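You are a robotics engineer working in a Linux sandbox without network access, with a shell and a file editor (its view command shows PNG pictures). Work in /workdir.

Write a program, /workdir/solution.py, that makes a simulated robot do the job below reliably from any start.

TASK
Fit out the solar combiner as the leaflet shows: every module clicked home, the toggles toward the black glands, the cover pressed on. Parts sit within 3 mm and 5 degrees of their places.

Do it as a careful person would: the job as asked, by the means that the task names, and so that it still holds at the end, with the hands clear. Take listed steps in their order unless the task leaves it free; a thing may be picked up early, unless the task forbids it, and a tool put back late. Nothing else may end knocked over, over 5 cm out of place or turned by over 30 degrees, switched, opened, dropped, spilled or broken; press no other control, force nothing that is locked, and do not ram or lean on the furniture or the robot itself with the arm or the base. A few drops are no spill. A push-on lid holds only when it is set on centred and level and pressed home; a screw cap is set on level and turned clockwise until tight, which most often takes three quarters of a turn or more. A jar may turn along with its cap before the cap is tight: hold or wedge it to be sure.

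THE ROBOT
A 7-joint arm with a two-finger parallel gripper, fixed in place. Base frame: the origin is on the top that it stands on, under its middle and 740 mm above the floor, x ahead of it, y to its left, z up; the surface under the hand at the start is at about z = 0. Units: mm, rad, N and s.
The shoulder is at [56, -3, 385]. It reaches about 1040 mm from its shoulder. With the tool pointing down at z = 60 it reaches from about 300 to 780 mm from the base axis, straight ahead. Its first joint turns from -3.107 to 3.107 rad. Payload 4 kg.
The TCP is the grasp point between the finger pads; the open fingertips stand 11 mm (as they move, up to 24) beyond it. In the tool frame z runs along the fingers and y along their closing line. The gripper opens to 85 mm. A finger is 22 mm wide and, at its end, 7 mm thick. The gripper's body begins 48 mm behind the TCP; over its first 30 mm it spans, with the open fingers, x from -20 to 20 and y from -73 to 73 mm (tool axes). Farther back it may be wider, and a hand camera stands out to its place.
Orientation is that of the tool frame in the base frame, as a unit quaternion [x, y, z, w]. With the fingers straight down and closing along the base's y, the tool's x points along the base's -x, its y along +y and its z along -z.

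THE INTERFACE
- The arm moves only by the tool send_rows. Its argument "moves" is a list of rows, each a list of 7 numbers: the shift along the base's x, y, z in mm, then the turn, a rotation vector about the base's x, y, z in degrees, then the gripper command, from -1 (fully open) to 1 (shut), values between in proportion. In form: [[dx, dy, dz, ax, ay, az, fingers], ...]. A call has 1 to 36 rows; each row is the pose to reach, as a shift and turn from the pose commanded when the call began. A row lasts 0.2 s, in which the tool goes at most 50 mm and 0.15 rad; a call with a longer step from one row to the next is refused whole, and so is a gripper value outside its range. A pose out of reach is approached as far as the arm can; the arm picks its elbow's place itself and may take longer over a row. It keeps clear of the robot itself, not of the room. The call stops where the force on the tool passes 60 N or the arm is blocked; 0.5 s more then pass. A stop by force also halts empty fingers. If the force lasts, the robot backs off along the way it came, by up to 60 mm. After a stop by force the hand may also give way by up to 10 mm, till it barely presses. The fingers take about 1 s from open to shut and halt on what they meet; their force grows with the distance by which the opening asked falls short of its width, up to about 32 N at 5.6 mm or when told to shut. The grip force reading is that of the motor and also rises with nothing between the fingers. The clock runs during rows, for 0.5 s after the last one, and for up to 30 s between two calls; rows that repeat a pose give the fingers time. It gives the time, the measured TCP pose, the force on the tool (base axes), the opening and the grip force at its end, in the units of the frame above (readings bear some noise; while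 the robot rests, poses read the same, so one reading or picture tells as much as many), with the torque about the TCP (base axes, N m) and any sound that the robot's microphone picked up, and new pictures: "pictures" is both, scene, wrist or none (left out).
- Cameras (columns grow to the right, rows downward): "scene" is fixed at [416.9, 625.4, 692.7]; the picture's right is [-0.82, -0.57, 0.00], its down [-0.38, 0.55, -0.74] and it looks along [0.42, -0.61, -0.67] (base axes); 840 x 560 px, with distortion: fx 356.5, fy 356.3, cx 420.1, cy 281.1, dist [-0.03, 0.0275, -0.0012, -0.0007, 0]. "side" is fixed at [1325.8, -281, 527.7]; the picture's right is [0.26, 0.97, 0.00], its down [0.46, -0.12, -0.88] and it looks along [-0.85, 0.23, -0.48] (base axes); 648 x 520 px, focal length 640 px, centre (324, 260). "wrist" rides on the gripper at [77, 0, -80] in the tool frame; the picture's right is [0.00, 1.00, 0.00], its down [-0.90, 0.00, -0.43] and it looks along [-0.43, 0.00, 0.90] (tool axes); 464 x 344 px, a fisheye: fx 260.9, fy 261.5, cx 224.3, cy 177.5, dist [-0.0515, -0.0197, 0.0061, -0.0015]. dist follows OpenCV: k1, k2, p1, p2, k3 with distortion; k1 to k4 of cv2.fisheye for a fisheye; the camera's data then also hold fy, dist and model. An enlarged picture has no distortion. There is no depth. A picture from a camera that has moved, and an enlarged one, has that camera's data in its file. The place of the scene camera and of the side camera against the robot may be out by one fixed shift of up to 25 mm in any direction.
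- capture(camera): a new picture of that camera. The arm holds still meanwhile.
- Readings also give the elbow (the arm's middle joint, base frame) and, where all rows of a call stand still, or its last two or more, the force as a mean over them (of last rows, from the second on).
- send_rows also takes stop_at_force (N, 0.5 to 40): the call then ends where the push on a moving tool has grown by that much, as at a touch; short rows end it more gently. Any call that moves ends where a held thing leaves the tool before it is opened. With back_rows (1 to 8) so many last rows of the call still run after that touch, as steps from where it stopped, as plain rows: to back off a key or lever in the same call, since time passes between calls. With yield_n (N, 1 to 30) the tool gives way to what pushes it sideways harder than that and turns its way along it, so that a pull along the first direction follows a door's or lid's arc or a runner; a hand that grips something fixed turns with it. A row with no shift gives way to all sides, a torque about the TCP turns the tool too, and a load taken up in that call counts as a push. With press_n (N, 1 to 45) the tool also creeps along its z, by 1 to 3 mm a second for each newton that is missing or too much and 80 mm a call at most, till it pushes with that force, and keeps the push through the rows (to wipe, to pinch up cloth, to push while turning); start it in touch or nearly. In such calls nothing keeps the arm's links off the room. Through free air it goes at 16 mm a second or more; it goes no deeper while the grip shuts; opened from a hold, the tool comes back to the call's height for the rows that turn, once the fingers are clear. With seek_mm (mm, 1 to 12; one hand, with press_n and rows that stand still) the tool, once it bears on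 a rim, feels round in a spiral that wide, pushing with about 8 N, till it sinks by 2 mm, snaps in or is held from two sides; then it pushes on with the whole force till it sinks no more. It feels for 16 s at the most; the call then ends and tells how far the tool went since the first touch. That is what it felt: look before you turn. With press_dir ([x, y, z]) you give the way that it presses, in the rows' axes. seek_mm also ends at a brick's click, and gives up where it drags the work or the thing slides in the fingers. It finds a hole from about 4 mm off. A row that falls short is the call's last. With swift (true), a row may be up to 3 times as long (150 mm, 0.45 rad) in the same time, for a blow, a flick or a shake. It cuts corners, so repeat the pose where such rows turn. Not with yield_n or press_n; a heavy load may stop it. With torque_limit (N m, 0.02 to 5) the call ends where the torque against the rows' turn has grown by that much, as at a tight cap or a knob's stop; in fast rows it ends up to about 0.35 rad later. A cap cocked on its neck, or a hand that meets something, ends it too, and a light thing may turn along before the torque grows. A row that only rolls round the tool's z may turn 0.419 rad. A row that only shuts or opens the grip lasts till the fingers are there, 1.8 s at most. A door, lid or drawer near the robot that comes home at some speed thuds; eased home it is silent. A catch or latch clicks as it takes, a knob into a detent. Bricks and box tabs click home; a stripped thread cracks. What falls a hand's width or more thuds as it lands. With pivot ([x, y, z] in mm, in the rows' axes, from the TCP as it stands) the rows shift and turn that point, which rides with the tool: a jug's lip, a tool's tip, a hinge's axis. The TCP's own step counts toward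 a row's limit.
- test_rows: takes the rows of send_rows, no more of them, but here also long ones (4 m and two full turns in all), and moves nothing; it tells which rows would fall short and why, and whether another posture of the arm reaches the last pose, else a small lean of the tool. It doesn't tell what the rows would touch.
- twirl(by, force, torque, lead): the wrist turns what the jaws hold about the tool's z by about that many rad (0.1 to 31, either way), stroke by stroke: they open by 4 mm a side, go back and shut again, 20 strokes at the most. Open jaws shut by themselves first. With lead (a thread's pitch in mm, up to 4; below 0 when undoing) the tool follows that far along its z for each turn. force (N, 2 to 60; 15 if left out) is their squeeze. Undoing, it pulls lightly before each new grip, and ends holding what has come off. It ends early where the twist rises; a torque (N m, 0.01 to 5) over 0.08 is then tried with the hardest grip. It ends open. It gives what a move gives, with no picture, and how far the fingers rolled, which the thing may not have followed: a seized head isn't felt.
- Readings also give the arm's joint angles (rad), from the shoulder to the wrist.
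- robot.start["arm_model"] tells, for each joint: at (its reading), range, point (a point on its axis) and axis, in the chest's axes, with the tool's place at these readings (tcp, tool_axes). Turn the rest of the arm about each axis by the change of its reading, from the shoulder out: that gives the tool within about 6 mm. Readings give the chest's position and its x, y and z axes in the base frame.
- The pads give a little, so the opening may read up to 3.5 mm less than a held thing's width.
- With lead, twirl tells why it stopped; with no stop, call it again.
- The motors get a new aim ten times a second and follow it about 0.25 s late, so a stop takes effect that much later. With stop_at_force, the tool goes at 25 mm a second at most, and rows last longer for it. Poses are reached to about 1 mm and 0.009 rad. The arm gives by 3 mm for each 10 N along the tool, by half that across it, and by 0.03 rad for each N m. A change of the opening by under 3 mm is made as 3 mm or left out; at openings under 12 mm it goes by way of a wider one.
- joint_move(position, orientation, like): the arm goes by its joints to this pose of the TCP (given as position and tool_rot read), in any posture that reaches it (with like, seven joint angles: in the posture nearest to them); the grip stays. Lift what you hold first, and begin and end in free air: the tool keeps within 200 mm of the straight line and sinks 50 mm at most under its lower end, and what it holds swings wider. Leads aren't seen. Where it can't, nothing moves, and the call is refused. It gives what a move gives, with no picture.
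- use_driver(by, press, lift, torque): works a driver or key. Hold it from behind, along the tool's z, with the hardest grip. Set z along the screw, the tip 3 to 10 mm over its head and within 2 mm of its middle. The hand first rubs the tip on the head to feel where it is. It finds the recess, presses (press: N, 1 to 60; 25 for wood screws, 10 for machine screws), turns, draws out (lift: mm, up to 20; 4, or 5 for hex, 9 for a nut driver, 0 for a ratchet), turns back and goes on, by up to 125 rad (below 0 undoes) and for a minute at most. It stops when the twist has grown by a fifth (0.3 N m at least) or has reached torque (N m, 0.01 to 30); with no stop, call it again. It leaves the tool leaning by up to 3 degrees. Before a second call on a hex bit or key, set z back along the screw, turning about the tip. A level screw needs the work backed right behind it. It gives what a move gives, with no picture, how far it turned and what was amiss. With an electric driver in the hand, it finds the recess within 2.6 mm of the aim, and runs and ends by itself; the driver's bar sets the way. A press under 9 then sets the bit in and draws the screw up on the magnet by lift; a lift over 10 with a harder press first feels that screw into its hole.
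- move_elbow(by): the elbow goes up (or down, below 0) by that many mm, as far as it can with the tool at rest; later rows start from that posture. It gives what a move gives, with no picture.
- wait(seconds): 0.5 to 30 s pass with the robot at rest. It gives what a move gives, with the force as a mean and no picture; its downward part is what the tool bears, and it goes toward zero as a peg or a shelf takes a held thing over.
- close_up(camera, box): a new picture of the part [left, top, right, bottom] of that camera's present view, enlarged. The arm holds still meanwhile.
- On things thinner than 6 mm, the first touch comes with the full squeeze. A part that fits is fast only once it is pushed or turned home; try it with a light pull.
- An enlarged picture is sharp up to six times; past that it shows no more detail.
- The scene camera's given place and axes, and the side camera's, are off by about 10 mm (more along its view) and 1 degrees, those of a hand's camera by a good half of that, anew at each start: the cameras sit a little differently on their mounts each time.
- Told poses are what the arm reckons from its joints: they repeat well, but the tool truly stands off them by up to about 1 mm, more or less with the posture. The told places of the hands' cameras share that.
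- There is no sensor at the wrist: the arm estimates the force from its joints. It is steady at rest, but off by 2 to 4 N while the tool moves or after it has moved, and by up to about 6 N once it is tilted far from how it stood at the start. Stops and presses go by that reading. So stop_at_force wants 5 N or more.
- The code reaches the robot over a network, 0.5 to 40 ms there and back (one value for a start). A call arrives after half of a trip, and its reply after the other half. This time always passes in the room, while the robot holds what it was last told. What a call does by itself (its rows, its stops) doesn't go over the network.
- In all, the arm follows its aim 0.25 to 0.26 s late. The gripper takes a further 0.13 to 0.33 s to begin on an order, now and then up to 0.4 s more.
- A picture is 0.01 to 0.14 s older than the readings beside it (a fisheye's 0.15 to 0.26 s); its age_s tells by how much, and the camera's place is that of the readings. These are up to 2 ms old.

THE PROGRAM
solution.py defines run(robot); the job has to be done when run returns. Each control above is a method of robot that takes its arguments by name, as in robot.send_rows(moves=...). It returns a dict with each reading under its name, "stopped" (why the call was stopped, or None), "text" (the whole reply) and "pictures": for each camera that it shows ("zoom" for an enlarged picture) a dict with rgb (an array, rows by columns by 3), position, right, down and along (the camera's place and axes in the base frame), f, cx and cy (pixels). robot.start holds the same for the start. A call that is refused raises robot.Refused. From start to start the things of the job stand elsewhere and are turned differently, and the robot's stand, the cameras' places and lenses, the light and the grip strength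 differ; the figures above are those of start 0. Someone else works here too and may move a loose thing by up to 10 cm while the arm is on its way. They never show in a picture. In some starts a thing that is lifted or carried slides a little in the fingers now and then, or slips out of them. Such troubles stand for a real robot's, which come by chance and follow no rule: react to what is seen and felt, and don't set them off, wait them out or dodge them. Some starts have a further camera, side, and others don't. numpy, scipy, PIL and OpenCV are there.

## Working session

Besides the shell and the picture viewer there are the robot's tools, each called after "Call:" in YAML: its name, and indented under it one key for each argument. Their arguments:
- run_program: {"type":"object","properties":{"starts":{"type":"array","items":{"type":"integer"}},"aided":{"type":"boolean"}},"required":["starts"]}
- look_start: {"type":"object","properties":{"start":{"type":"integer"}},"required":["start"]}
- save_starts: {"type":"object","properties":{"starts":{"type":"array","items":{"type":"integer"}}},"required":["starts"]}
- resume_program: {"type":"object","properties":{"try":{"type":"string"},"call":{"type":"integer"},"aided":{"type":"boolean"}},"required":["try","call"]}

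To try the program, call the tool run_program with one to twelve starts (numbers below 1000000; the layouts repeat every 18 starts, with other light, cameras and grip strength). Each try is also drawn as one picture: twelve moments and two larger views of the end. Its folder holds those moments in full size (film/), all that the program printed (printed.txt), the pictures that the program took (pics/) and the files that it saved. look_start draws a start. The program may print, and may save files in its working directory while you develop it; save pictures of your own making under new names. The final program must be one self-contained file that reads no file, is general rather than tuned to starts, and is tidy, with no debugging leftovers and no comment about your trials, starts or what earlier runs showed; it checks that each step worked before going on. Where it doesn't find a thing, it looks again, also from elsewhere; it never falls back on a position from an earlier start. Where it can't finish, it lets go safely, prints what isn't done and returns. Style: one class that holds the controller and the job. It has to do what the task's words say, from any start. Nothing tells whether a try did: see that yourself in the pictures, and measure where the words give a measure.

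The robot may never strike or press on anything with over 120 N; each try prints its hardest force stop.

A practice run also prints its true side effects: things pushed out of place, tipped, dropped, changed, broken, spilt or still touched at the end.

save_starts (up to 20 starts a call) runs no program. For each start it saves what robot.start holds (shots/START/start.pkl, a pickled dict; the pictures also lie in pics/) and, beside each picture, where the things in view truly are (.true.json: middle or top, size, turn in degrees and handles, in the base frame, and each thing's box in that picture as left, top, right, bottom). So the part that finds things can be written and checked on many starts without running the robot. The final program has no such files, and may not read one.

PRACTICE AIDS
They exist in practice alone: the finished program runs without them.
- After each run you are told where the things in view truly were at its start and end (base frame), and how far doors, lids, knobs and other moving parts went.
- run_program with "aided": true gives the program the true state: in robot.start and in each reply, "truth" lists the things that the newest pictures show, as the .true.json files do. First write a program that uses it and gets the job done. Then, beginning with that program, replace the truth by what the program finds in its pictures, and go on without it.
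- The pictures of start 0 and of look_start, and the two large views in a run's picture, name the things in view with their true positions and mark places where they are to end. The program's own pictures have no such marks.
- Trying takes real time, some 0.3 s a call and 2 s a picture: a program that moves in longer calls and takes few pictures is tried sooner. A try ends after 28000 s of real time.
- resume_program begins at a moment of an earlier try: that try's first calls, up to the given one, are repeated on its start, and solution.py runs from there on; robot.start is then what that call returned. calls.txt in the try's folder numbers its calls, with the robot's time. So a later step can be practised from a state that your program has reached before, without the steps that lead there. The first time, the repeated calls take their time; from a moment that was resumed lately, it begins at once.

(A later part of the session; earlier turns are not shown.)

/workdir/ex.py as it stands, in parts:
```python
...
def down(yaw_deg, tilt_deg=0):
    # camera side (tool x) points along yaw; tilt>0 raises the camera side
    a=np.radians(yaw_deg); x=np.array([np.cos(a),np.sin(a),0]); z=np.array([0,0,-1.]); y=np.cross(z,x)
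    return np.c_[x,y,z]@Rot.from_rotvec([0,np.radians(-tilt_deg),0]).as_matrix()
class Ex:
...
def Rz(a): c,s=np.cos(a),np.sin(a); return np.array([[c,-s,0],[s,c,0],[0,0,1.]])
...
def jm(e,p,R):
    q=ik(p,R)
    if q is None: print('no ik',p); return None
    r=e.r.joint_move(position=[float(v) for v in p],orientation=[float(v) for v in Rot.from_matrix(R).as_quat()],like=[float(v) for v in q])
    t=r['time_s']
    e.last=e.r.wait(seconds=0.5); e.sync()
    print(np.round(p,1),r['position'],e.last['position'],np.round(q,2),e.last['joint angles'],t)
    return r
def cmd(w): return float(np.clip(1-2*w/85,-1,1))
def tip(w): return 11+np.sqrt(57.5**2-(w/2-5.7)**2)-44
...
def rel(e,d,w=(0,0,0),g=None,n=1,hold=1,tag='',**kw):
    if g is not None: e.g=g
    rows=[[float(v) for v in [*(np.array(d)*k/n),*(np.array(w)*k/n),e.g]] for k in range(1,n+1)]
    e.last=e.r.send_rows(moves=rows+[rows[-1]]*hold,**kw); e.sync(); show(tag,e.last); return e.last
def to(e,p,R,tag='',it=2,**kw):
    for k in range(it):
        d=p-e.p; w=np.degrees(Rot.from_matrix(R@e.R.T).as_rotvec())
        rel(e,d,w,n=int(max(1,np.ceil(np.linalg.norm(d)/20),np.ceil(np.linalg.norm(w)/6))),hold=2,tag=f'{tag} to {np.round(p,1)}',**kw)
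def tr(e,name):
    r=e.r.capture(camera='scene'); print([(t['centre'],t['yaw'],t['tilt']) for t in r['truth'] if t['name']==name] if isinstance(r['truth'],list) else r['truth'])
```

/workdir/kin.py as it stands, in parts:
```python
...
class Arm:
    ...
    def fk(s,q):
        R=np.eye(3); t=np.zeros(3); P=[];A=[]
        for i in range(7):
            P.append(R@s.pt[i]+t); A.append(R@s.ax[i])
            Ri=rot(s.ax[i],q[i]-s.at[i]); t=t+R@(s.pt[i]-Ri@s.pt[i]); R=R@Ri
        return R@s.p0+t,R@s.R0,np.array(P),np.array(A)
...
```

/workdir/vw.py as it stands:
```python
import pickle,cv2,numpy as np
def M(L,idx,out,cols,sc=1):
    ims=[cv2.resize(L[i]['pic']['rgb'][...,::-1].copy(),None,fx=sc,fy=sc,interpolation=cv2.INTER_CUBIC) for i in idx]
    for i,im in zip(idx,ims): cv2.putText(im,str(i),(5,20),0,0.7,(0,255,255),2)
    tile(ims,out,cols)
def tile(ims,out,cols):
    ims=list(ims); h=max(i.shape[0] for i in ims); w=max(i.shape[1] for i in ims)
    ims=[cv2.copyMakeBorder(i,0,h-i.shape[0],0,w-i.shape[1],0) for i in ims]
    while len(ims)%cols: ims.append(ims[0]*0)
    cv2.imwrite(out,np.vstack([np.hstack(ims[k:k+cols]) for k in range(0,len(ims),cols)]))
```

```bash
cd /workdir; cat runs/007_start14/printed.txt | cut -c1-260
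```

```text
[500. 380. 200.] [500.3, 379.9, 199.8] [500.1, 380.2, 200.2] [ 0.71  0.83  0.    1.27 -0.    1.04  1.84] [0.709, 0.831, 0.0, 1.267, -0.003, 1.045, 1.847] 3.0
 to [628.1 271.  114. ] 6.9 [627.5, 270.9, 113.7] F [0.2, 0.7, 0.8] M [-0.06, -0.16, 0.0] op 62.4 0.1 None ['mean force: [0.42, 0.39, 0.65]']
 to [628.1 271.   69. ] 8.4 [628.4, 270.8, 69.4] F [1.0, 0.9, 0.5] M [-0.12, -0.1, 0.06] op 62.4 0.1 None ['mean force: [0.66, 1.44, -0.01]']
 to [628.1 271.   69. ] 9.5 [628.6, 271.4, 68.1] F [1.7, 0.5, -0.3] M [-0.07, 0.0, 0.03] op 62.4 0.0 None ['mean force: [1.47, 0.25, -0.46]']
grip 11.3 [628.5, 271.4, 68.6] F [0.6, 1.2, 1.5] M [-0.19, -0.1, -0.07] op 44.7 30.2 None ['mean force: [0.84, 1.03, 0.67]']
lift 12.6 [628.3, 271.5, 128.6] F [0.7, -0.4, -1.9] M [0.14, 0.02, 0.06] op 44.7 30.4 None []
 to [628.3 271.5 170. ] 14.2 [628.2, 271.5, 170.1] F [-0.5, -0.5, -3.1] M [0.09, -0.09, 0.17] op 44.7 30.5 None ['mean force: [-0.58, -0.31, -2.73]']
 to [541.6 345.3 170. ] 16.3 [541.2, 344.6, 170.4] F [0.8, 0.8, -0.6] M [-0.12, -0.07, 0.03] op 44.7 30.0 None ['mean force: [0.45, 0.57, -1.01]']
 to [541.6 345.3  87.5] 18.2 [542.4, 345.4, 87.2] F [-1.0, 0.8, 1.1] M [-0.04, -0.3, 0.09] op 44.7 31.3 None ['mean force: [-0.58, 0.8, 0.34]']
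 to [541.6 345.3  87.5] 19.3 [541.5, 345.8, 87.4] F [-0.3, 0.2, 0.6] M [0.07, -0.13, 0.06] op 44.7 30.5 None ['mean force: [0.17, 0.36, 0.22]']
 to [543.6 345.3  83.5] 20.5 [543.0, 345.6, 82.9] F [1.0, -0.2, 0.0] M [0.02, -0.03, -0.05] op 44.7 30.5 None ['mean force: [1.05, -0.37, -0.12]']
 to [543.6 345.3  83.5] 21.6 [543.1, 344.6, 84.2] F [-2.0, 1.0, 0.9] M [-0.24, 0.09, 0.1] op 44.7 30.6 None ['mean force: [-0.32, -0.19, -0.4]']
 to [543.6 345.3  83.5] 22.7 [543.4, 345.6, 83.1] F [-3.0, -0.8, -1.2] M [0.0, 0.04, 0.04] op 44.7 30.4 None ['mean force: [-3.13, -0.52, -0.55]']
[([601.0, 485.0, 36.0], 176.0, 0), ([547.0, 345.0, 50.0], 180.0, 0), ([737.0, 390.0, 36.0], -169.0, 0), ([806.0, 416.0, 36.0], 143.0, 0)]
down 23.9 [543.3, 345.7, 80.8] F [-2.4, 1.5, 0.0] M [-0.28, 0.12, 0.11] op 44.7 30.6 None ['mean force: [-2.53, 0.89, 0.14]']
down 25.0 [543.5, 345.5, 79.4] F [-2.5, 2.0, 0.8] M [-0.36, 0.05, 0.17] op 44.7 30.6 None ['mean force: [-2.64, 1.82, 0.4]']
down 26.1 [543.5, 345.5, 77.4] F [-3.1, -0.8, 0.6] M [-0.16, 0.2, 0.12] op 44.7 30.5 None ['mean force: [-3.4, -0.8, 0.43]']
down 27.2 [543.5, 345.5, 77.2] F [-2.9, -0.5, 3.0] M [-0.15, 0.32, 0.09] op 44.7 30.3 None ['mean force: [-3.18, -0.82, 2.88]']
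down 28.4 [543.5, 345.6, 77.1] F [-5.2, -2.5, 5.7] M [-0.15, 0.22, 0.11] op 44.7 30.7 None ['mean force: [-4.86, -2.38, 5.45]']
down 29.5 [543.5, 345.6, 77.1] F [-5.0, -2.0, 8.0] M [-0.22, 0.32, 0.1] op 44.7 30.0 None ['mean force: [-4.99, -2.07, 8.27]']
down 30.6 [543.5, 345.6, 77.1] F [-6.1, -2.8, 11.8] M [-0.26, 0.35, 0.11] op 44.7 30.7 None ['mean force: [-6.14, -2.88, 11.53]']
down 31.7 [543.5, 345.7, 77.0] F [-7.3, -3.9, 14.8] M [-0.28, 0.38, 0.12] op 44.7 30.6 None ['mean force: [-7.33, -3.75, 14.9]']
down 32.8 [543.5, 345.7, 76.9] F [-8.5, -4.8, 18.3] M [-0.33, 0.4, 0.11] op 44.7 30.6 None ['mean force: [-8.56, -4.64, 18.25]']
down 33.9 [543.2, 345.2, 76.1] F [-9.9, -5.6, 21.8] M [-0.29, 0.23, 0.14] op 44.7 30.9 None ['mean force: [-9.9, -5.45, 21.65]', 'heard: snap']
[([601.0, 485.0, 36.0], 176.0, 0), ([547.0, 345.0, 43.0], 180.0, 0), ([737.0, 390.0, 36.0], -169.0, 0), ([806.0, 416.0, 36.0], 143.0, 0)]
up 35.3 [543.1, 345.1, 76.1] F [-4.0, -1.2, 1.8] M [-0.06, -0.07, 0.14] op 44.7 30.5 None ['mean force: [-3.84, -1.11, 1.95]']
up 36.4 [543.1, 345.1, 76.1] F [-2.8, 0.2, -4.1] M [-0.06, -0.11, 0.13] op 44.7 30.8 None ['mean force: [-2.4, 0.14, -3.85]']
down 37.5 [543.1, 345.1, 76.1] F [-4.2, -1.2, 0.9] M [-0.08, 0.0, 0.12] op 44.7 30.3 None ['mean force: [-4.37, -1.25, 0.79]']
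open 39.1 [543.2, 345.1, 76.2] F [0.2, 1.0, 0.8] M [-0.25, -0.11, 0.08] op 60.0 0.0 None ['mean force: [-0.64, 0.48, 0.65]']
away 40.6 [544.2, 345.5, 155.8] F [0.9, 0.1, -0.2] M [0.03, -0.04, 0.1] op 60.0 0.0 None []
[([601.0, 485.0, 36.0], 176.0, 0), ([547.0, 345.0, 43.0], 180.0, 0), ([737.0, 390.0, 36.0], -169.0, 0), ([806.0, 416.0, 36.0], 143.0, 0)]
[500. 380. 200.] [499.4, 380.1, 200.5] [499.8, 379.7, 200.0] [ 0.71  0.83  0.    1.27 -0.    1.04  2.37] [0.693, 0.831, -0.03, 1.271, 0.021, 1.042, 2.358] 41.7
 to [597.3 485.5 114. ] 45.4 [597.9, 486.0, 113.9] F [-0.7, -0.7, -0.8] M [0.16, -0.36, 0.1] op 63.3 0.1 None ['mean force: [0.13, 0.69, -0.36]']
 to [597.3 485.5  69. ] 46.9 [596.6, 485.3, 68.6] F [0.7, 1.2, 0.6] M [-0.2, -0.14, 0.1] op 63.3 0.0 None ['mean force: [0.09, 1.79, 0.06]']
 to [597.3 485.5  69. ] 48.0 [597.3, 485.3, 69.6] F [1.7, 0.6, 0.6] M [-0.13, 0.02, 0.02] op 63.3 0.1 None ['mean force: [1.65, 0.35, 0.84]']
grip 49.9 [597.3, 485.3, 69.8] F [0.8, 0.7, 1.1] M [-0.16, -0.11, 0.0] op 44.7 30.2 None ['mean force: [1.33, 0.58, 1.02]']
lift 51.3 [597.5, 485.5, 130.0] F [1.1, -1.7, -3.2] M [0.32, 0.17, 0.11] op 44.7 30.3 None []
 to [597.5 485.5 170. ] 52.7 [597.6, 485.1, 168.9] F [1.5, 1.2, -0.6] M [-0.13, 0.17, 0.1] op 44.7 30.8 None ['mean force: [1.19, 0.65, -0.56]']
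 to [523.6 344.1 170. ] 55.3 [523.6, 344.7, 170.2] F [1.0, 1.6, 0.0] M [-0.26, 0.0, 0.29] op 44.7 30.2 None ['mean force: [0.89, 1.13, -0.58]']
 to [523.6 344.1  87.5] 57.2 [523.6, 343.4, 88.3] F [0.3, 2.9, -1.9] M [-0.28, -0.16, 0.11] op 44.7 30.4 None ['mean force: [0.53, 2.24, -1.8]']
 to [523.6 344.1  87.5] 58.3 [523.1, 344.8, 86.7] F [1.5, 1.6, -0.6] M [-0.07, 0.06, 0.13] op 44.7 30.9 None ['mean force: [1.44, 1.31, -0.71]']
 to [525.6 344.1  83.5] 59.4 [525.6, 343.8, 83.4] F [1.2, 1.1, -1.2] M [-0.03, -0.02, 0.15] op 44.7 31.4 None ['mean force: [1.4, 1.07, -1.11]']
 to [525.6 344.1  83.5] 60.6 [525.7, 343.8, 83.5] F [1.1, 0.8, -1.2] M [0.01, 0.01, 0.16] op 44.7 30.4 None ['mean force: [1.06, 0.95, -1.18]']
 to [525.6 344.1  83.5] 61.7 [525.3, 345.0, 84.1] F [-0.6, 0.8, 0.2] M [0.17, 0.0, 0.16] op 44.7 30.7 None ['mean force: [-0.57, 0.7, 0.3]']
[([529.0, 345.0, 50.0], 180.0, 1), ([547.0, 345.0, 43.0], 180.0, 0), ([737.0, 390.0, 36.0], -169.0, 0), ([806.0, 416.0, 36.0], 143.0, 0)]
down 62.9 [525.6, 344.5, 81.5] F [-1.6, -1.3, -1.3] M [0.24, -0.18, 0.13] op 44.7 30.6 None ['mean force: [-1.47, -0.68, -1.3]']
down 64.0 [525.6, 345.0, 80.0] F [-1.1, 1.1, -1.7] M [0.23, 0.03, 0.12] op 44.7 30.5 None ['mean force: [-0.59, 1.48, -1.52]']
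down 65.1 [525.7, 345.2, 78.5] F [-1.1, 2.4, 0.2] M [-0.02, 0.1, 0.17] op 44.7 30.7 None ['mean force: [-1.06, 2.17, 0.05]']
down 66.2 [525.8, 345.3, 78.4] F [-2.4, 1.3, 3.7] M [-0.03, 0.15, 0.19] op 44.7 30.8 None ['mean force: [-2.32, 1.34, 3.67]']
down 67.3 [525.8, 345.2, 78.3] F [-2.6, 1.2, 6.6] M [0.01, 0.15, 0.16] op 44.7 30.9 None ['mean force: [-2.57, 1.52, 6.56]']
down 68.5 [525.9, 345.5, 78.3] F [-5.2, 0.0, 11.0] M [-0.15, 0.16, 0.15] op 44.7 30.4 None ['mean force: [-5.15, -0.1, 10.99]']
down 69.6 [525.9, 345.5, 78.2] F [-5.3, 0.0, 14.0] M [-0.16, 0.2, 0.13] op 44.7 30.7 None ['mean force: [-5.42, 0.05, 13.95]']
down 70.7 [525.9, 345.6, 78.1] F [-6.4, -0.8, 17.1] M [-0.18, 0.21, 0.13] op 44.7 30.6 None ['mean force: [-6.58, -0.7, 17.25]']
down 71.8 [525.3, 345.1, 77.1] F [-8.0, -1.9, 20.1] M [-0.15, 0.17, 0.21] op 44.7 30.3 None ['mean force: [-7.94, -1.65, 19.92]', 'heard: snap']
down 72.9 [525.3, 345.1, 77.1] F [-9.4, -3.4, 23.5] M [-0.18, 0.16, 0.22] op 44.7 30.8 None ['mean force: [-9.32, -3.37, 23.54]']
[([529.0, 345.0, 43.0], 180.0, 0), ([547.0, 345.0, 43.0], 180.0, 0), ([737.0, 390.0, 36.0], -169.0, 0), ([806.0, 416.0, 36.0], 143.0, 0)]
up 74.3 [525.3, 345.0, 77.1] F [-2.4, 2.0, 3.1] M [-0.06, -0.02, 0.22] op 44.7 30.5 None ['mean force: [-2.13, 2.1, 2.89]']
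up 75.4 [525.3, 345.0, 77.1] F [-0.6, 3.5, -3.2] M [-0.03, -0.02, 0.22] op 44.7 30.4 None ['mean force: [-0.62, 3.61, -2.89]']
down 76.5 [525.3, 345.0, 77.1] F [-2.3, 2.2, 2.3] M [-0.04, 0.02, 0.22] op 44.7 30.8 None ['mean force: [-2.37, 2.31, 2.06]']
open 78.5 [525.4, 345.0, 77.2] F [1.5, 2.0, 0.5] M [-0.25, 0.0, 0.21] op 60.3 0.1 None ['mean force: [1.05, 2.07, 0.47]']
away 80.0 [526.2, 344.2, 156.7] F [1.0, 4.2, -2.5] M [-0.58, 0.08, 0.25] op 60.3 0.1 None []
[([529.0, 345.0, 43.0], 180.0, 0), ([547.0, 345.0, 43.0], 180.0, 0), ([737.0, 390.0, 36.0], -169.0, 0), ([806.0, 416.0, 36.0], 143.0, 0)]
```

```bash
cd /workdir; python3 - <<'E'
from vw import *
L=pickle.load(open('runs/007_start14/log.pkl','rb'))
M(L,[0,1,2,3,4,7,8,9],'v/b.png',4)
E
```

```text
(no output)
```

View /workdir/v/b.png

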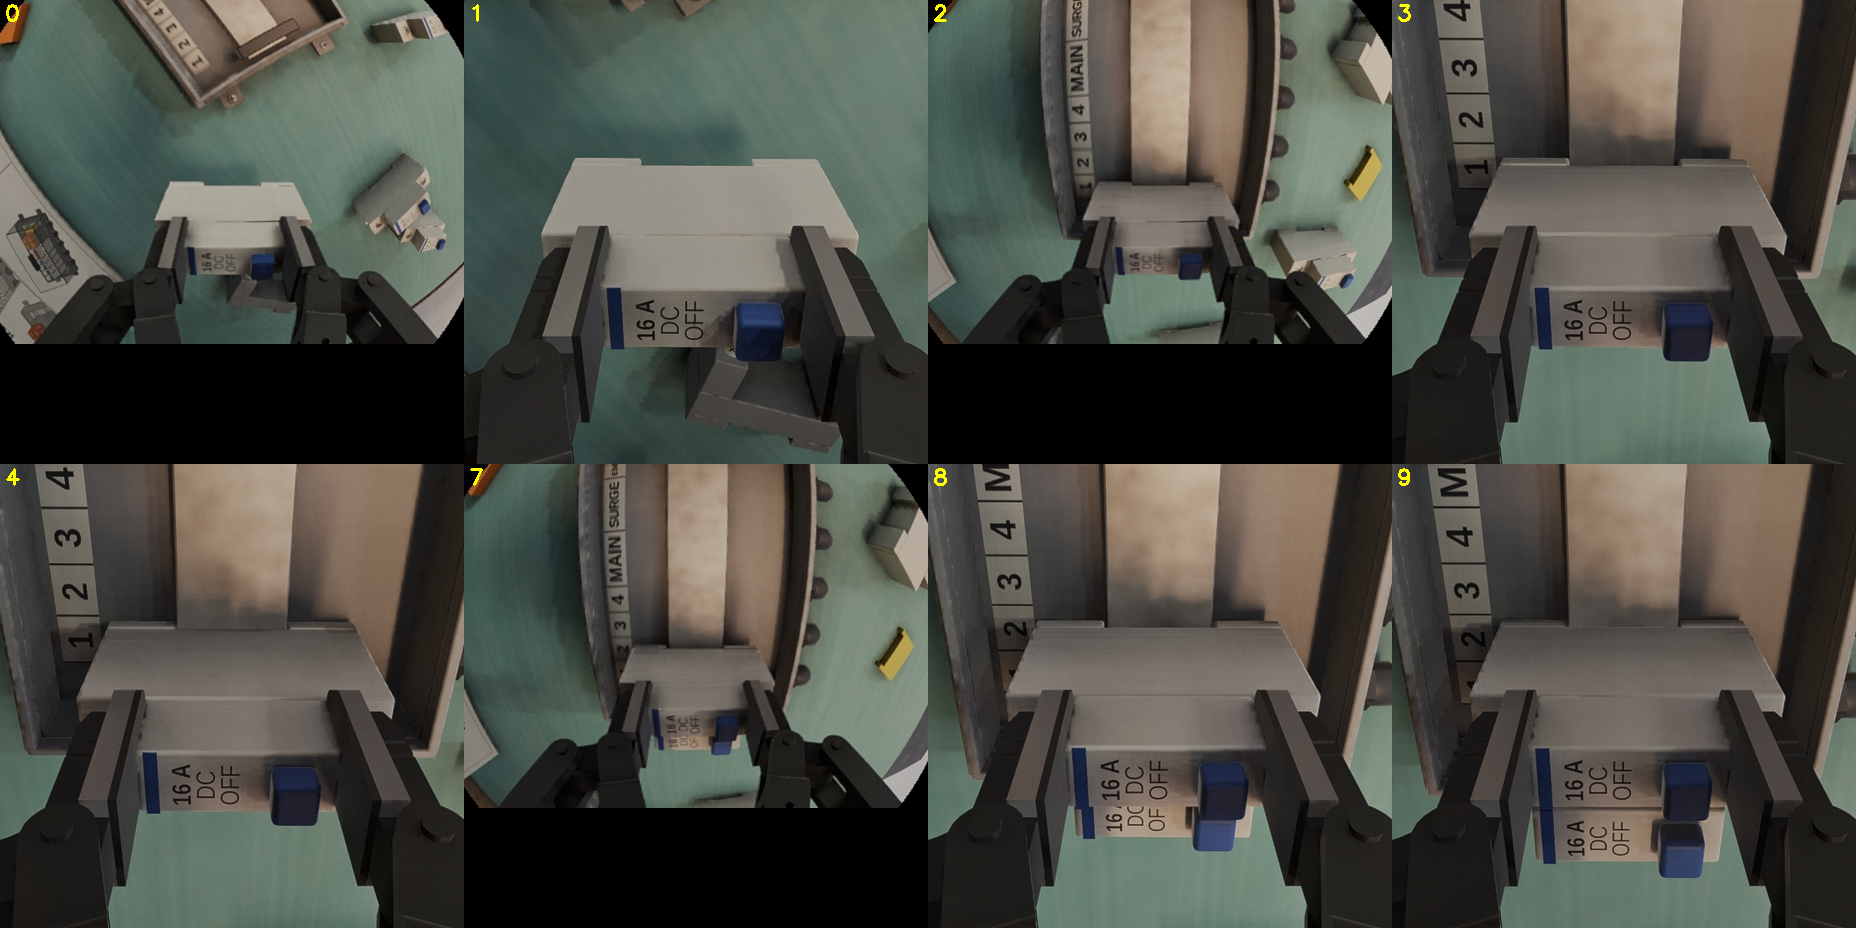

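```bash
cd /workdir; cat > solution.py <<'E'
import sys; sys.path.insert(0,'/workdir')
from ex import *
import ex
def run(robot):
    e=Ex(robot); O=np.array([480.07,345.23,0]); Q=Rz(np.radians(180.06)); sh=ex.show
    def quiet(on): ex.show=(lambda *a:None) if on else sh
    for k,(c,yaw,offs) in enumerate([((631,269),146,[(0.5,3.5),(0.5,2.5),(0.5,1.7),(0.5,1),(0.5,0)]),((600.8,485.3),176.4,[(5,0),(3.5,0),(2.5,0),(1.5,0),(0.5,0)])]):
        P=Rz(np.radians(yaw)); R=down(yaw); G=np.array([3.5,0,47+tip(45)])
        p=np.r_[c,0]+P@G; quiet(1)
        jm(e,np.array([500,380,200.]),R)
        to(e,p+[0,0,45],R,it=1,g=cmd(62)); to(e,p,R)
        rel(e,[0,0,0],g=1,hold=0,tag='grip')
        rel(e,[0,0,60],n=3,tag='lift')
        R=down(180.06); t=O+Q@(G+[-67+18*k,0,7.2])
        to(e,e.p*[1,1,0]+[0,0,170],e.R,it=1)
        to(e,t*[1,1,0]+[0,0,170]+Q@[2,0,0],R,it=1); to(e,t+[0,0,12]+Q@[2,0,0],R)
        for dx,dy in offs:
            print('== offset',dx,dy); quiet(1); to(e,t+Q@[dx,dy,8],R,it=2); quiet(0); print(e.p-t)
            rel(e,[0,0,-16],n=8,hold=0,tag='touch',stop_at_force=6); print(e.p-t)
            r=rel(e,[0,0,0],n=8,hold=0,tag='press',press_n=28); print(e.p-t)
            tr(e,'string breaker')
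            if 'snap' in r['text']: print(r.keys()); break
            rel(e,[0,0,25],n=3,hold=2,tag='up')
        rel(e,[0,0,5],n=1,hold=2,tag='up')
        rel(e,[0,0,5],n=1,hold=2,tag='up')
        rel(e,[0,0,5],n=1,hold=2,tag='up')
        rel(e,[0,0,0],g=cmd(60),hold=0,tag='open'); rel(e,[0,0,80],n=4,tag='away'); tr(e,'string breaker')
E
```

```text
(no output)
```

Call:
run_program:
  starts: [14]
  aided: true

```text
start 14: the program ran to its end; ended at 96 s after 69 calls; force stops 0; side effects: none; picture: runs/008_start14/film.png
truly, at the start (base frame, mm): string breaker middle [601.0, 485.0, 36.0], turned 176.0 degrees; string breaker middle [631.0, 269.0, 36.0], turned 146.0 degrees; string breaker middle [737.0, 390.0, 36.0], turned -169.0 degrees; string breaker middle [806.0, 416.0, 36.0], turned 143.0 degrees; main isolator middle [429.0, 525.0, 18.0], turned 56.0 degrees; surge base middle [774.0, 224.0, 18.0], turned -53.0 degrees; surge cartridge middle [358.0, 167.0, 9.0], turned 42.0 degrees; surge cartridge middle [244.0, 553.0, 9.0], turned 147.0 degrees; end stop middle [536.0, 538.0, 5.0], turned 59.0 degrees; clear cover middle [196.0, 343.0, 39.0], turned 3.0 degrees
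truly, at the end (base frame, mm): string breaker middle [522.0, 345.0, 43.0], turned -180.0 degrees; string breaker middle [547.0, 345.0, 43.0], turned 180.0 degrees; string breaker middle [737.0, 390.0, 36.0], turned -169.0 degrees; string breaker middle [806.0, 416.0, 36.0], turned 143.0 degrees; main isolator middle [429.0, 525.0, 18.0], turned 56.0 degrees; surge base middle [774.0, 224.0, 18.0], turned -53.0 degrees; surge cartridge middle [358.0, 167.0, 9.0], turned 42.0 degrees; surge cartridge middle [244.0, 553.0, 9.0], turned 147.0 degrees; end stop middle [536.0, 538.0, 5.0], turned 59.0 degrees; clear cover middle [196.0, 343.0, 39.0], turned 3.0 degrees; leaflet middle [489.0, -25.0, 133.0], turned -179.0 degrees
]
touch 77.2 [524.4, 345.2, 75.8] F [1.0, 0.6, 0.7] M [-0.24, 0.24, 0.17] op 44.7 30.2 stopped in row 7: the force on the tool changed by as much as was asked; the commanded pose now lies on the row's line, as far along as the tool got ["stopped in row 7: the force on the tool changed by as much as was asked; the commanded pose now lies on the row's line, as far along as the tool got"]
[-1.16997505 -0.07764748 -0.39099926]
press 79.3 [525.0, 345.4, 74.8] F [-6.9, -6.7, 26.6] M [-0.05, 0.1, 0.07] op 44.7 30.1 None ['mean force: [-5.37, -4.9, 22.57]']
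[-0.56997505  0.12235252 -1.39099926]
[([527.0, 345.0, 43.0], -180.0, 6), ([547.0, 345.0, 43.0], 180.0, 0), ([737.0, 390.0, 36.0], -169.0, 0), ([806.0, 416.0, 36.0], 143.0, 0)]
up 80.9 [524.2, 345.0, 84.6] F [1.1, -0.9, -2.8] M [0.09, -0.01, 0.14] op 44.7 30.5 None ['mean force: [1.09, -0.53, -2.29]']
== offset 0.5 0
[-0.26997505  0.02235252  7.60900074]
touch 85.1 [524.8, 345.1, 74.9] F [0.1, 0.8, 1.1] M [-0.09, -0.06, 0.14] op 44.7 30.2 stopped in row 7: the force on the tool changed by as much as was asked; the commanded pose now lies on the row's line, as far along as the tool got ["stopped in row 7: the force on the tool changed by as much as was asked; the commanded pose now lies on the row's line, as far along as the tool got"]
[-0.76997505 -0.17764748 -1.29099926]
press 87.2 [525.0, 345.2, 74.6] F [-9.1, -5.7, 26.1] M [-0.35, -0.03, 0.18] op 44.7 30.7 None ['mean force: [-7.7, -5.43, 23.11]']
[-0.56997505 -0.07764748 -1.59099926]
[([527.0, 345.0, 43.0], 180.0, 6), ([547.0, 345.0, 43.0], 180.0, 0), ([737.0, 390.0, 36.0], -169.0, 0), ([806.0, 416.0, 36.0], 143.0, 0)]
up 88.8 [526.0, 345.5, 84.6] F [0.9, 1.5, -2.9] M [-0.13, 0.03, 0.07] op 44.7 31.2 None ['mean force: [0.65, 1.36, -2.58]']
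up 89.9 [525.2, 344.9, 89.4] F [-1.4, 1.8, -4.0] M [-0.33, -0.43, 0.19] op 44.7 30.4 None ['mean force: [-1.41, 1.61, -2.5]']
up 91.0 [525.3, 345.1, 94.6] F [1.3, 1.1, -3.4] M [-0.2, -0.06, 0.16] op 44.7 30.6 None ['mean force: [1.39, 1.05, -3.21]']
up 92.1 [525.2, 344.9, 99.2] F [1.4, 1.3, -1.7] M [-0.13, 0.06, 0.23] op 44.7 30.2 None ['mean force: [1.51, 1.06, -1.55]']
open 93.2 [525.4, 345.2, 99.5] F [0.3, 0.7, -1.7] M [-0.13, -0.09, 0.29] op 60.0 0.1 None ['mean force: [0.65, 1.05, -1.42]']
away 95.5 [525.7, 344.9, 179.2] F [1.7, 0.1, 0.3] M [0.03, 0.02, 0.17] op 60.0 0.0 None []
[([522.0, 345.0, 43.0], -180.0, 0), ([547.0, 345.0, 43.0], 180.0, 0), ([737.0, 390.0, 36.0], -169.0, 0), ([806.0, 416.0, 36.0], 143.0, 0)]
```

```bash
cd /workdir; cat runs/008_start14/printed.txt | sed 's/, (\[737.*//; s/mean force/mf/' | cut -c1-330 | head -60
```

```text
[500. 380. 200.] [500.3, 379.9, 199.8] [500.1, 380.2, 200.2] [ 0.71  0.83  0.    1.27 -0.    1.04  1.84] [0.709, 0.831, 0.0, 1.267, -0.003, 1.045, 1.847] 3.0
== offset 0.5 3.5
[-0.46996518 -3.29649703  7.90900074]
touch 23.2 [543.5, 343.5, 78.6] F [-0.6, 5.0, -0.1] M [-0.12, -0.32, 0.1] op 44.7 30.0 stopped in row 6: the force on the tool changed by as much as was asked; the commanded pose now lies on the row's line, as far along as the tool got ["stopped in row 6: the force on the tool changed by as much as was asked; the commanded pose 
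[-0.06996518 -1.79649703  2.40900074]
press 25.3 [543.5, 344.9, 76.1] F [-8.6, -2.3, 26.4] M [-0.18, 0.09, 0.17] op 44.7 30.9 None ['mf: [-7.01, -1.08, 21.28]', 'heard: snap']
[-0.06996518 -0.39649703 -0.09099926]
[([601.0, 485.0, 36.0], 176.0, 0), ([547.0, 345.0, 43.0], 180.0, 0)
dict_keys(['stopped', 'text', 'time_s', 'position', 'tool_rot', 'ft_force', 'mf', 'moment', 'opening', 'grasp_force', 'joint angles', 'elbow', "joints allow a turn about the tool's z of", 'chest position', 'chest axes', 'heard', 'truth', 'pictures'])
up 26.5 [543.4, 344.9, 76.1] F [-5.5, -0.1, 17.7] M [-0.11, 0.02, 0.16] op 44.7 30.9 None ['mf: [-5.49, -0.05, 17.88]']
up 27.6 [543.4, 344.9, 76.1] F [-2.4, 2.1, 9.4] M [-0.08, -0.06, 0.17] op 44.7 30.7 None ['mf: [-2.41, 2.13, 9.6]']
up 28.7 [543.4, 344.8, 76.1] F [0.8, 4.8, 0.9] M [-0.07, -0.13, 0.18] op 44.7 30.4 None ['mf: [0.69, 4.44, 1.03]']
open 30.2 [543.4, 344.9, 76.0] F [0.1, -0.3, -1.3] M [0.07, 0.02, 0.13] op 60.3 0.1 None ['mf: [0.07, 0.03, -0.93]']
away 31.7 [543.2, 341.6, 153.6] F [0.4, 0.7, -0.5] M [-0.01, -0.02, 0.05] op 60.3 0.0 None []
[([601.0, 485.0, 36.0], 176.0, 0), ([547.0, 345.0, 43.0], 180.0, 0)
[500. 380. 200.] [499.7, 379.7, 200.3] [499.7, 379.9, 200.1] [ 0.71  0.83  0.    1.27 -0.    1.04  2.37] [0.695, 0.831, -0.026, 1.272, 0.019, 1.038, 2.356] 32.9
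== offset 5 0
[-4.96997505 -0.47764748  7.80900074]
touch 53.7 [520.8, 345.1, 76.5] F [0.6, -1.9, -0.6] M [0.22, 0.06, 0.08] op 44.7 30.9 stopped in row 7: the force on the tool changed by as much as was asked; the commanded pose now lies on the row's line, as far along as the tool got ["stopped in row 7: the force on the tool changed by as much as was asked; the commanded pose n
[-4.76997505 -0.17764748  0.30900074]
press 55.8 [522.0, 345.3, 76.0] F [-5.0, -6.4, 26.8] M [-0.26, 0.43, 0.06] op 44.7 30.3 None ['mf: [-4.49, -5.6, 22.01]']
[-3.56997505  0.02235252 -0.19099926]
[([525.0, 345.0, 43.0], 180.0, 2), ([547.0, 345.0, 43.0], 180.0, 0)
up 57.4 [519.9, 344.5, 83.9] F [1.1, 1.3, -2.6] M [-0.05, -0.01, 0.13] op 44.7 30.6 None ['mf: [0.9, 1.4, -2.32]']
== offset 3.5 0
[-3.26997505  0.12235252  7.40900074]
touch 61.4 [522.4, 345.7, 76.4] F [1.1, 0.2, 1.1] M [-0.04, -0.01, 0.03] op 44.7 30.4 stopped in row 6: the force on the tool changed by as much as was asked; the commanded pose now lies on the row's line, as far along as the tool got ["stopped in row 6: the force on the tool changed by as much as was asked; the commanded pose n
[-3.16997505  0.42235252  0.20900074]
press 63.5 [523.6, 345.6, 76.0] F [-4.6, -5.4, 26.1] M [-0.31, 0.3, 0.04] op 44.7 31.1 None ['mf: [-3.93, -4.59, 22.58]']
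[-1.96997505  0.32235252 -0.19099926]
[([527.0, 345.0, 43.0], 180.0, 2), ([547.0, 345.0, 43.0], 180.0, 0)
up 65.1 [522.1, 345.5, 85.1] F [-1.2, 1.3, -2.2] M [-0.23, -0.52, 0.15] op 44.7 31.4 None ['mf: [-0.25, 1.6, -1.51]']
== offset 2.5 0
[-2.86997505 -0.17764748  7.50900074]
touch 69.3 [522.9, 345.3, 76.0] F [1.3, -0.2, -1.0] M [0.08, 0.12, 0.17] op 44.7 30.6 stopped in row 7: the force on the tool changed by as much as was asked; the commanded pose now lies on the row's line, as far along as the tool got ["stopped in row 7: the force on the tool changed by as much as was asked; the commanded pose n
[-2.66997505  0.02235252 -0.19099926]
press 71.4 [525.2, 345.4, 75.6] F [-4.9, -7.5, 26.6] M [-0.25, 0.27, 0.17] op 44.7 30.7 None ['mf: [-4.51, -6.52, 21.87]']
[-0.36997505  0.12235252 -0.59099926]
[([527.0, 345.0, 43.0], 180.0, 5), ([547.0, 345.0, 43.0], 180.0, 0)
up 73.0 [522.5, 345.2, 82.3] F [1.7, 1.3, -2.3] M [-0.1, 0.22, 0.17] op 44.7 30.1 None ['mf: [1.5, 1.19, -2.09]']
== offset 1.5 0
[-1.46997505  0.22235252  8.10900074]
touch 77.2 [524.4, 345.2, 75.8] F [1.0, 0.6, 0.7] M [-0.24, 0.24, 0.17] op 44.7 30.2 stopped in row 7: the force on the tool changed by as much as was asked; the commanded pose now lies on the row's line, as far along as the tool got ["stopped in row 7: the force on the tool changed by as much as was asked; the commanded pose no
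[-1.16997505 -0.07764748 -0.39099926]
press 79.3 [525.0, 345.4, 74.8] F [-6.9, -6.7, 26.6] M [-0.05, 0.1, 0.07] op 44.7 30.1 None ['mf: [-5.37, -4.9, 22.57]']
[-0.56997505  0.12235252 -1.39099926]
[([527.0, 345.0, 43.0], -180.0, 6), ([547.0, 345.0, 43.0], 180.0, 0)
up 80.9 [524.2, 345.0, 84.6] F [1.1, -0.9, -2.8] M [0.09, -0.01, 0.14] op 44.7 30.5 None ['mf: [1.09, -0.53, -2.29]']
== offset 0.5 0
[-0.26997505  0.02235252  7.60900074]
touch 85.1 [524.8, 345.1, 74.9] F [0.1, 0.8, 1.1] M [-0.09, -0.06, 0.14] op 44.7 30.2 stopped in row 7: the force on the tool changed by as much as was asked; the commanded pose now lies on the row's line, as far along as the tool got ["stopped in row 7: the force on the tool changed by as much as was asked; the commanded pose n
[-0.76997505 -0.17764748 -1.29099926]
press 87.2 [525.0, 345.2, 74.6] F [-9.1, -5.7, 26.1] M [-0.35, -0.03, 0.18] op 44.7 30.7 None ['mf: [-7.7, -5.43, 23.11]']
[-0.56997505 -0.07764748 -1.59099926]
[([527.0, 345.0, 43.0], 180.0, 6), ([547.0, 345.0, 43.0], 180.0, 0)
up 88.8 [526.0, 345.5, 84.6] F [0.9, 1.5, -2.9] M [-0.13, 0.03, 0.07] op 44.7 31.2 None ['mf: [0.65, 1.36, -2.58]']
up 89.9 [525.2, 344.9, 89.4] F [-1.4, 1.8, -4.0] M [-0.33, -0.43, 0.19] op 44.7 30.4 None ['mf: [-1.41, 1.61, -2.5]']
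up 91.0 [525.3, 345.1, 94.6] F [1.3, 1.1, -3.4] M [-0.2, -0.06, 0.16] op 44.7 30.6 None ['mf: [1.39, 1.05, -3.21]']
up 92.1 [525.2, 344.9, 99.2] F [1.4, 1.3, -1.7] M [-0.13, 0.06, 0.23] op 44.7 30.2 None ['mf: [1.51, 1.06, -1.55]']
open 93.2 [525.4, 345.2, 99.5] F [0.3, 0.7, -1.7] M [-0.13, -0.09, 0.29] op 60.0 0.1 None ['mf: [0.65, 1.05, -1.42]']
```

```bash
cd /workdir; cat > solution.py <<'E'
import sys; sys.path.insert(0,'/workdir')
from ex import *
import ex
def run(robot):
    e=Ex(robot); O=np.array([480.07,345.23,0]); Q=Rz(np.radians(180.06)); sh=ex.show
    def quiet(on): ex.show=(lambda *a:None) if on else sh
    c,yaw=(631,269),146; k=0
    P=Rz(np.radians(yaw)); R=down(yaw); G=np.array([3.5,0,47+tip(45)])
    p=np.r_[c,0]+P@G; quiet(1)
    jm(e,np.array([500,380,200.]),R)
    to(e,p+[0,0,45],R,it=1,g=cmd(62)); to(e,p,R)
    rel(e,[0,0,0],g=1,hold=0,tag='grip')
    rel(e,[0,0,60],n=3,tag='lift')
    R=down(180.06); t=O+Q@(G+[-67+18*k,0,7.2])
    to(e,e.p*[1,1,0]+[0,0,170],e.R,it=1)
    to(e,t*[1,1,0]+[0,0,170]+Q@[2,0,0],R,it=1); to(e,t+[0,0,12]+Q@[2,0,0],R); to(e,t+[0,0,8],R)
    quiet(0)
    rel(e,[0,0,-8],n=3,hold=2); rel(e,[0,0,-16],n=8,hold=2); rel(e,[0,0,16],n=3,hold=2)
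    D=[]
    for d in [[0,0,-10,0,0,0],[6,0,0,0,0,0],[0,6,0,0,0,0],[0,0,0,1,0,0],[0,0,0,0,1,0],[0,0,0,0,0,1]]:
        d=np.array(d,float); o=[]
        for s in (1,-2,1):
            r=rel(e,d[:3]*s,d[3:]*s,n=3,hold=3,tag=str(d*s)); o.append(np.r_[r['mean force'],r['moment'],r['position'],r['joint angles']])
        D.append((d,o))
    rel(e,[0,0,0],g=cmd(60),hold=0,tag='open'); rel(e,[0,0,80],n=4,tag='away')
    # free-air repeatability and ways to settle
    quiet(1); rng=np.random.default_rng(0); base=e.p.copy()
    for mode in ('plain','slow','dither'):
        err=[]
        for j in range(12):
            d=rng.normal(size=3)*8*[1,1,.5]
            if mode=='plain': rows=[[*d,0,0,0,e.g]]*3
            elif mode=='slow': rows=[[*(d*f),0,0,0,e.g] for f in (.4,.7,.85,.93,.97,1,1,1)]
            else: rows=[[*(d+a*np.array([1,-1,1.]),),0,0,0,e.g] for a in (0,2,-2,1.4,-1.4,.9,-.9,.5,-.5,0,0)]
            r=robot.send_rows(moves=[[float(v) for v in x] for x in rows]); base+=d; err.append(np.array(r['position'])-base)
        print(mode,np.round(np.mean(err,0),2),np.round(np.std(err,0),2))
    pickle.dump(D,open('stiff.pkl','wb'))
E
python3 - <<'E'
import json,pickle,numpy as np,cv2
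np.set_printoptions(precision=2,suppress=True)
def pr(p,X):
    c=(np.atleast_2d(X)-p['position'])@np.c_[p['right'],p['down'],p['along']]
    K=np.array([[p['f'],0,p['cx']],[0,p.get('fy',p['f']),p['cy']],[0,0,1]])
    return cv2.projectPoints(c,np.zeros(3),np.zeros(3),K,np.array(p.get('dist',np.zeros(5))))[0][:,0]
for s in range(18):
    d=pickle.load(open(f'shots/{s}/start.pkl','rb')); p=d['pictures']['scene']; I=p['rgb'].astype(float)+4
    o={}
    for t in json.load(open(f'shots/{s}/pics/000_scene.true.json'))['things']:
        b=t['box']; k=t['name'].split()[-1][:4]; c=((b[0]+b[2])//2,(b[1]+b[3])//2)
        if k=='leaf': continue
        v=np.median(I[c[1]-3:c[1]+4,c[0]-3:c[0]+4].reshape(-1,3),0)
        if k=='isol':
            w=np.median(I[b[1]-25:b[3]+25,max(0,b[0]-25):b[2]+25].reshape(-1,3),0); o['tab']=w
        o[k]=v
    print(s,' '.join(f"{k}:{int(v[1]):3d},{np.log(v[0]/v[1]):5.2f},{np.log(v[2]/v[1]):5.2f}" for k,v in o.items() if k in('tab','isol','base','cart','stop')))
E
```

```text
0 tab:120,-0.27,-0.04 isol:186, 0.02,-0.04 base: 62,-0.12, 0.08 cart:119, 0.50,-0.87 stop:169, 0.14,-1.05
1 tab:174,-0.14,-0.06 isol:227, 0.05,-0.03 base: 89, 0.02,-0.01 cart:168, 0.34,-0.66 stop:170, 0.21,-1.08
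2 tab:100,-0.24,-0.05 isol:165, 0.01,-0.04 base: 92,-0.04,-0.07 cart:141, 0.34,-0.77 stop:186, 0.08,-0.82
3 tab:200,-0.08,-0.06 isol:236, 0.04,-0.03 base: 99, 0.06, 0.00 cart:193, 0.23,-0.34 stop:213, 0.10,-0.49
4 tab:100,-0.22,-0.04 isol:173, 0.05,-0.04 base: 22,-0.20,-0.05 cart: 90, 0.60,-0.57 stop:155, 0.17,-0.81
5 tab:114,-0.21,-0.05 isol:169, 0.06,-0.05 base: 96, 0.08,-0.03 cart:112, 0.47,-0.59 stop:159, 0.14,-0.66
6 tab:126,-0.26, 0.00 isol:186, 0.05,-0.01 base: 41,-0.05, 0.07 cart:138, 0.43,-0.61 stop:167, 0.18,-0.99
7 tab:110,-0.19,-0.09 isol:183, 0.08,-0.07 base: 35, 0.00,-0.03 cart:128, 0.48,-0.69 stop:176, 0.18,-0.91
8 tab:154,-0.19,-0.03 isol:178, 0.03,-0.03 base: 52,-0.14, 0.06 cart:124, 0.48,-0.87 stop:190, 0.09,-0.80
9 tab:111,-0.26,-0.01 isol:159,-0.02,-0.01 base:116, 0.00,-0.02 cart:147, 0.26,-0.65 stop:179, 0.06,-0.55
10 tab:148,-0.17,-0.08 isol:246, 0.05,-0.08 base: 87, 0.09,-0.04 cart:146, 0.57,-0.65 stop:235, 0.10,-0.76
11 tab:123,-0.18,-0.10 isol:135, 0.06,-0.08 base: 73,-0.03,-0.01 cart:129, 0.52,-0.89 stop:172, 0.20,-1.10
12 tab:121,-0.22,-0.04 isol:189, 0.05,-0.04 base: 42,-0.07, 0.02 cart:141, 0.40,-0.66 stop:154, 0.21,-1.07
13 tab:142,-0.15,-0.06 isol:222, 0.07,-0.05 base: 78, 0.00,-0.04 cart:139, 0.49,-0.76 stop:177, 0.20,-1.05
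14 tab:179,-0.11,-0.10 isol:226, 0.05,-0.05 base: 58,-0.09,-0.02 cart:172, 0.32,-0.60 stop:209, 0.10,-0.62
15 tab:178,-0.11,-0.05 isol:213, 0.04,-0.02 base:108, 0.05,-0.04 cart:170, 0.26,-0.45 stop:192, 0.10,-0.77
16 tab:125,-0.24,-0.02 isol:177, 0.07,-0.04 base: 38,-0.03, 0.00 cart:106, 0.56,-0.57 stop:150, 0.21,-0.85
17 tab:127,-0.25,-0.03 isol:192, 0.05,-0.03 base: 59,-0.11, 0.02 cart:138, 0.42,-0.58 stop:163, 0.17,-1.00
```

Call:
run_program:
  starts: [14]
  aided: true

```text
start 14: the program crashed; ended at 99 s after 60 calls; force stops 0; side effects: none; picture: runs/009_start14/film.png
truly, at the start (base frame, mm): string breaker middle [601.0, 485.0, 36.0], turned 176.0 degrees; string breaker middle [631.0, 269.0, 36.0], turned 146.0 degrees; string breaker middle [737.0, 390.0, 36.0], turned -169.0 degrees; string breaker middle [806.0, 416.0, 36.0], turned 143.0 degrees; main isolator middle [429.0, 525.0, 18.0], turned 56.0 degrees; surge base middle [774.0, 224.0, 18.0], turned -53.0 degrees; surge cartridge middle [358.0, 167.0, 9.0], turned 42.0 degrees; surge cartridge middle [244.0, 553.0, 9.0], turned 147.0 degrees; end stop middle [536.0, 538.0, 5.0], turned 59.0 degrees; clear cover middle [196.0, 343.0, 39.0], turned 3.0 degrees
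truly, at the end (base frame, mm): string breaker middle [601.0, 485.0, 36.0], turned 176.0 degrees; string breaker middle [547.0, 345.0, 43.0], turned 180.0 degrees; string breaker middle [737.0, 390.0, 36.0], turned -169.0 degrees; string breaker middle [806.0, 416.0, 36.0], turned 143.0 degrees; main isolator middle [429.0, 525.0, 18.0], turned 56.0 degrees; surge base middle [774.0, 224.0, 18.0], turned -53.0 degrees; surge cartridge middle [358.0, 167.0, 9.0], turned 42.0 degrees; surge cartridge middle [244.0, 553.0, 9.0], turned 147.0 degrees; end stop middle [536.0, 538.0, 5.0], turned 59.0 degrees; clear cover middle [196.0, 343.0, 39.0], turned 3.0 degrees; leaflet middle [489.0, -25.0, 133.0], turned -179.0 degrees
] M [-0.09, -0.26, 0.36] op 44.7 30.0 None ['mean force: [-2.51, -10.43, 2.7]']
[ -0. -12.  -0.  -0.  -0.  -0.] 40.8 [543.4, 344.8, 76.1] F [3.2, 6.5, -1.9] M [-0.12, 0.01, 0.14] op 44.7 29.7 None ['mean force: [3.36, 7.66, -2.95]']
[0. 6. 0. 0. 0. 0.] 42.5 [543.4, 344.9, 76.1] F [-0.4, -2.4, 2.2] M [-0.13, -0.11, 0.23] op 44.7 30.0 None ['mean force: [0.56, -1.03, 1.56]']
[0. 0. 0. 1. 0. 0.] 44.2 [543.5, 344.8, 76.1] F [-0.3, -1.9, 1.7] M [-0.65, -0.02, 0.12] op 44.7 30.4 None ['mean force: [0.07, -1.73, 1.86]']
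[-0. -0. -0. -2. -0. -0.] 46.0 [543.5, 344.9, 76.1] F [0.3, -1.7, 1.1] M [0.24, 0.2, 0.21] op 44.7 29.9 None ['mean force: [0.03, -2.11, 1.51]']
[0. 0. 0. 1. 0. 0.] 47.7 [543.5, 344.9, 76.1] F [1.0, -0.5, 0.9] M [-0.13, 0.05, 0.19] op 44.7 30.4 None ['mean force: [0.87, -0.64, 1.05]']
[0. 0. 0. 0. 1. 0.] 49.4 [543.7, 344.8, 76.1] F [0.5, -0.7, 0.6] M [-0.33, -0.18, 0.16] op 44.7 30.4 None ['mean force: [0.39, -0.78, 0.35]']
[-0. -0. -0. -0. -2. -0.] 51.1 [543.3, 344.8, 76.0] F [-0.8, -1.6, -0.8] M [-0.32, 0.21, 0.17] op 44.7 30.9 None ['mean force: [-0.36, -1.37, -0.67]']
[0. 0. 0. 0. 1. 0.] 52.8 [543.4, 344.9, 76.1] F [-2.2, -2.5, -0.7] M [-0.2, -0.35, 0.17] op 44.7 30.2 None ['mean force: [-2.28, -2.54, -0.6]']
[0. 0. 0. 0. 0. 1.] 54.5 [543.5, 344.9, 76.1] F [-2.3, -2.2, -0.7] M [-0.2, -0.36, -0.33] op 44.7 30.5 None ['mean force: [-2.32, -2.04, -0.77]']
[-0. -0. -0. -0. -0. -2.] 56.2 [543.5, 344.9, 76.1] F [-1.1, -2.8, -1.0] M [-0.06, -0.13, 0.7] op 44.7 30.0 None ['mean force: [-1.31, -2.82, -0.72]']
[0. 0. 0. 0. 0. 1.] 57.9 [543.5, 344.9, 76.1] F [-1.3, -2.3, -0.6] M [-0.09, -0.13, 0.2] op 44.7 30.2 None ['mean force: [-1.51, -2.45, -0.74]']
open 59.1 [543.8, 345.7, 76.1] F [0.2, 0.8, 1.4] M [-0.12, -0.12, 0.14] op 60.3 0.0 None ['mean force: [-0.25, -0.03, 0.4]']
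away 60.6 [543.4, 345.2, 156.4] F [0.6, 1.3, 0.0] M [-0.21, -0.08, 0.0] op 60.3 0.0 None []
plain [-0.17  0.09 -0.39] [0.27 0.22 0.16]
slow [-0.17  0.12 -0.57] [0.2  0.29 0.31]
Traceback (most recent call last):
  File "solution.py", line 35, in run
    r=robot.send_rows(moves=[[float(v) for v in x] for x in rows]); base+=d; err.append(np.array(r['position'])-base)
                              ~~~~~^^^
TypeError: only length-1 arrays can be converted to Python scalars
```

```bash
cd /workdir; head -8 runs/009_start14/printed.txt | cut -c1-200; python3 - <<'E'
import pickle,numpy as np
from kin import *
from scipy.optimize import least_squares
np.set_printoptions(precision=2,suppress=True,linewidth=140)
D=pickle.load(open('runs/009_start14/stiff.pkl','rb')); a=Arm(pickle.load(open('shots/14/start.pkl','rb')))
q=D[0][1][0][9:]; p,R,P,A=a.fk(q); J=np.r_[np.cross(A,p-P).T/1000,A.T]
print(q)
for d,o in D: print(d,(o[0]-o[1])[:9]/2)
X=np.array([np.r_[(d[:3]-(o[0]-o[1])[6:9]/2)/1000,np.radians(d[3:])] for d,o in D]); F=np.array([(o[0]-o[1])[:6]/2 for d,o in D])
def pred(k): 
    k=np.exp(k); return -X@np.linalg.inv(J@np.diag(1/np.array([k[0]]*4+[k[1]]*3))@J.T)
s=least_squares(lambda k:((pred(k)-F)*[1,1,1,5,5,5]).ravel(),np.log([500,100])); print(np.exp(s.x)); print(pred(s.x))
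E
```

```text
[500. 380. 200.] [500.3, 380.0, 199.8] [499.9, 380.2, 200.1] [ 0.71  0.83  0.    1.27 -0.    1.04  1.84] [0.714, 0.827, 0.005, 1.276, -0.003, 1.035, 1.838] 3.0
 23.1 [543.4, 344.8, 77.3] F [0.2, -1.2, 1.7] M [-0.37, 0.06, 0.18] op 45.3 29.9 None ['mean force: [-0.37, -1.1, 1.41]']
 25.6 [543.6, 344.9, 76.1] F [-10.5, -8.5, 29.1] M [-0.6, 0.09, 0.24] op 44.7 30.8 None ['mean force: [-10.33, -8.45, 28.94]', 'heard: snap']
 27.1 [543.3, 345.0, 76.1] F [-0.4, -1.9, 1.7] M [-0.39, -0.22, 0.18] op 44.7 30.7 None ['mean force: [-0.01, -1.81, 1.79]']
[  0.   0. -10.   0.   0.   0.] 28.8 [543.4, 345.0, 76.1] F [-6.6, -6.7, 19.0] M [-0.48, 0.0, 0.2] op 44.7 30.3 None ['mean force: [-6.62, -6.6, 18.67]']
[-0. -0. 20. -0. -0. -0.] 30.5 [543.4, 344.9, 76.1] F [5.7, 2.7, -16.2] M [-0.31, -0.28, 0.19] op 44.7 30.3 None ['mean force: [5.73, 2.62, -16.0]']
[  0.   0. -10.   0.   0.   0.] 32.2 [543.4, 345.0, 76.1] F [-0.8, -2.1, -1.0] M [-0.41, -0.12, 0.18] op 44.7 30.1 None ['mean force: [-0.76, -2.16, -1.2]']
[6. 0. 0. 0. 0. 0.] 33.9 [543.6, 345.0, 76.1] F [-9.7, -4.1, 2.1] M [-0.33, -0.19, 0.1] op 44.7 30.1 None ['mean force: [-9.77, -3.98, 2.18]']Traceback (most recent call last):
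  File "<stdin>", line 5, in <module>
FileNotFoundError: [Errno 2] No such file or directory: 'runs/009_start14/stiff.pkl'
```

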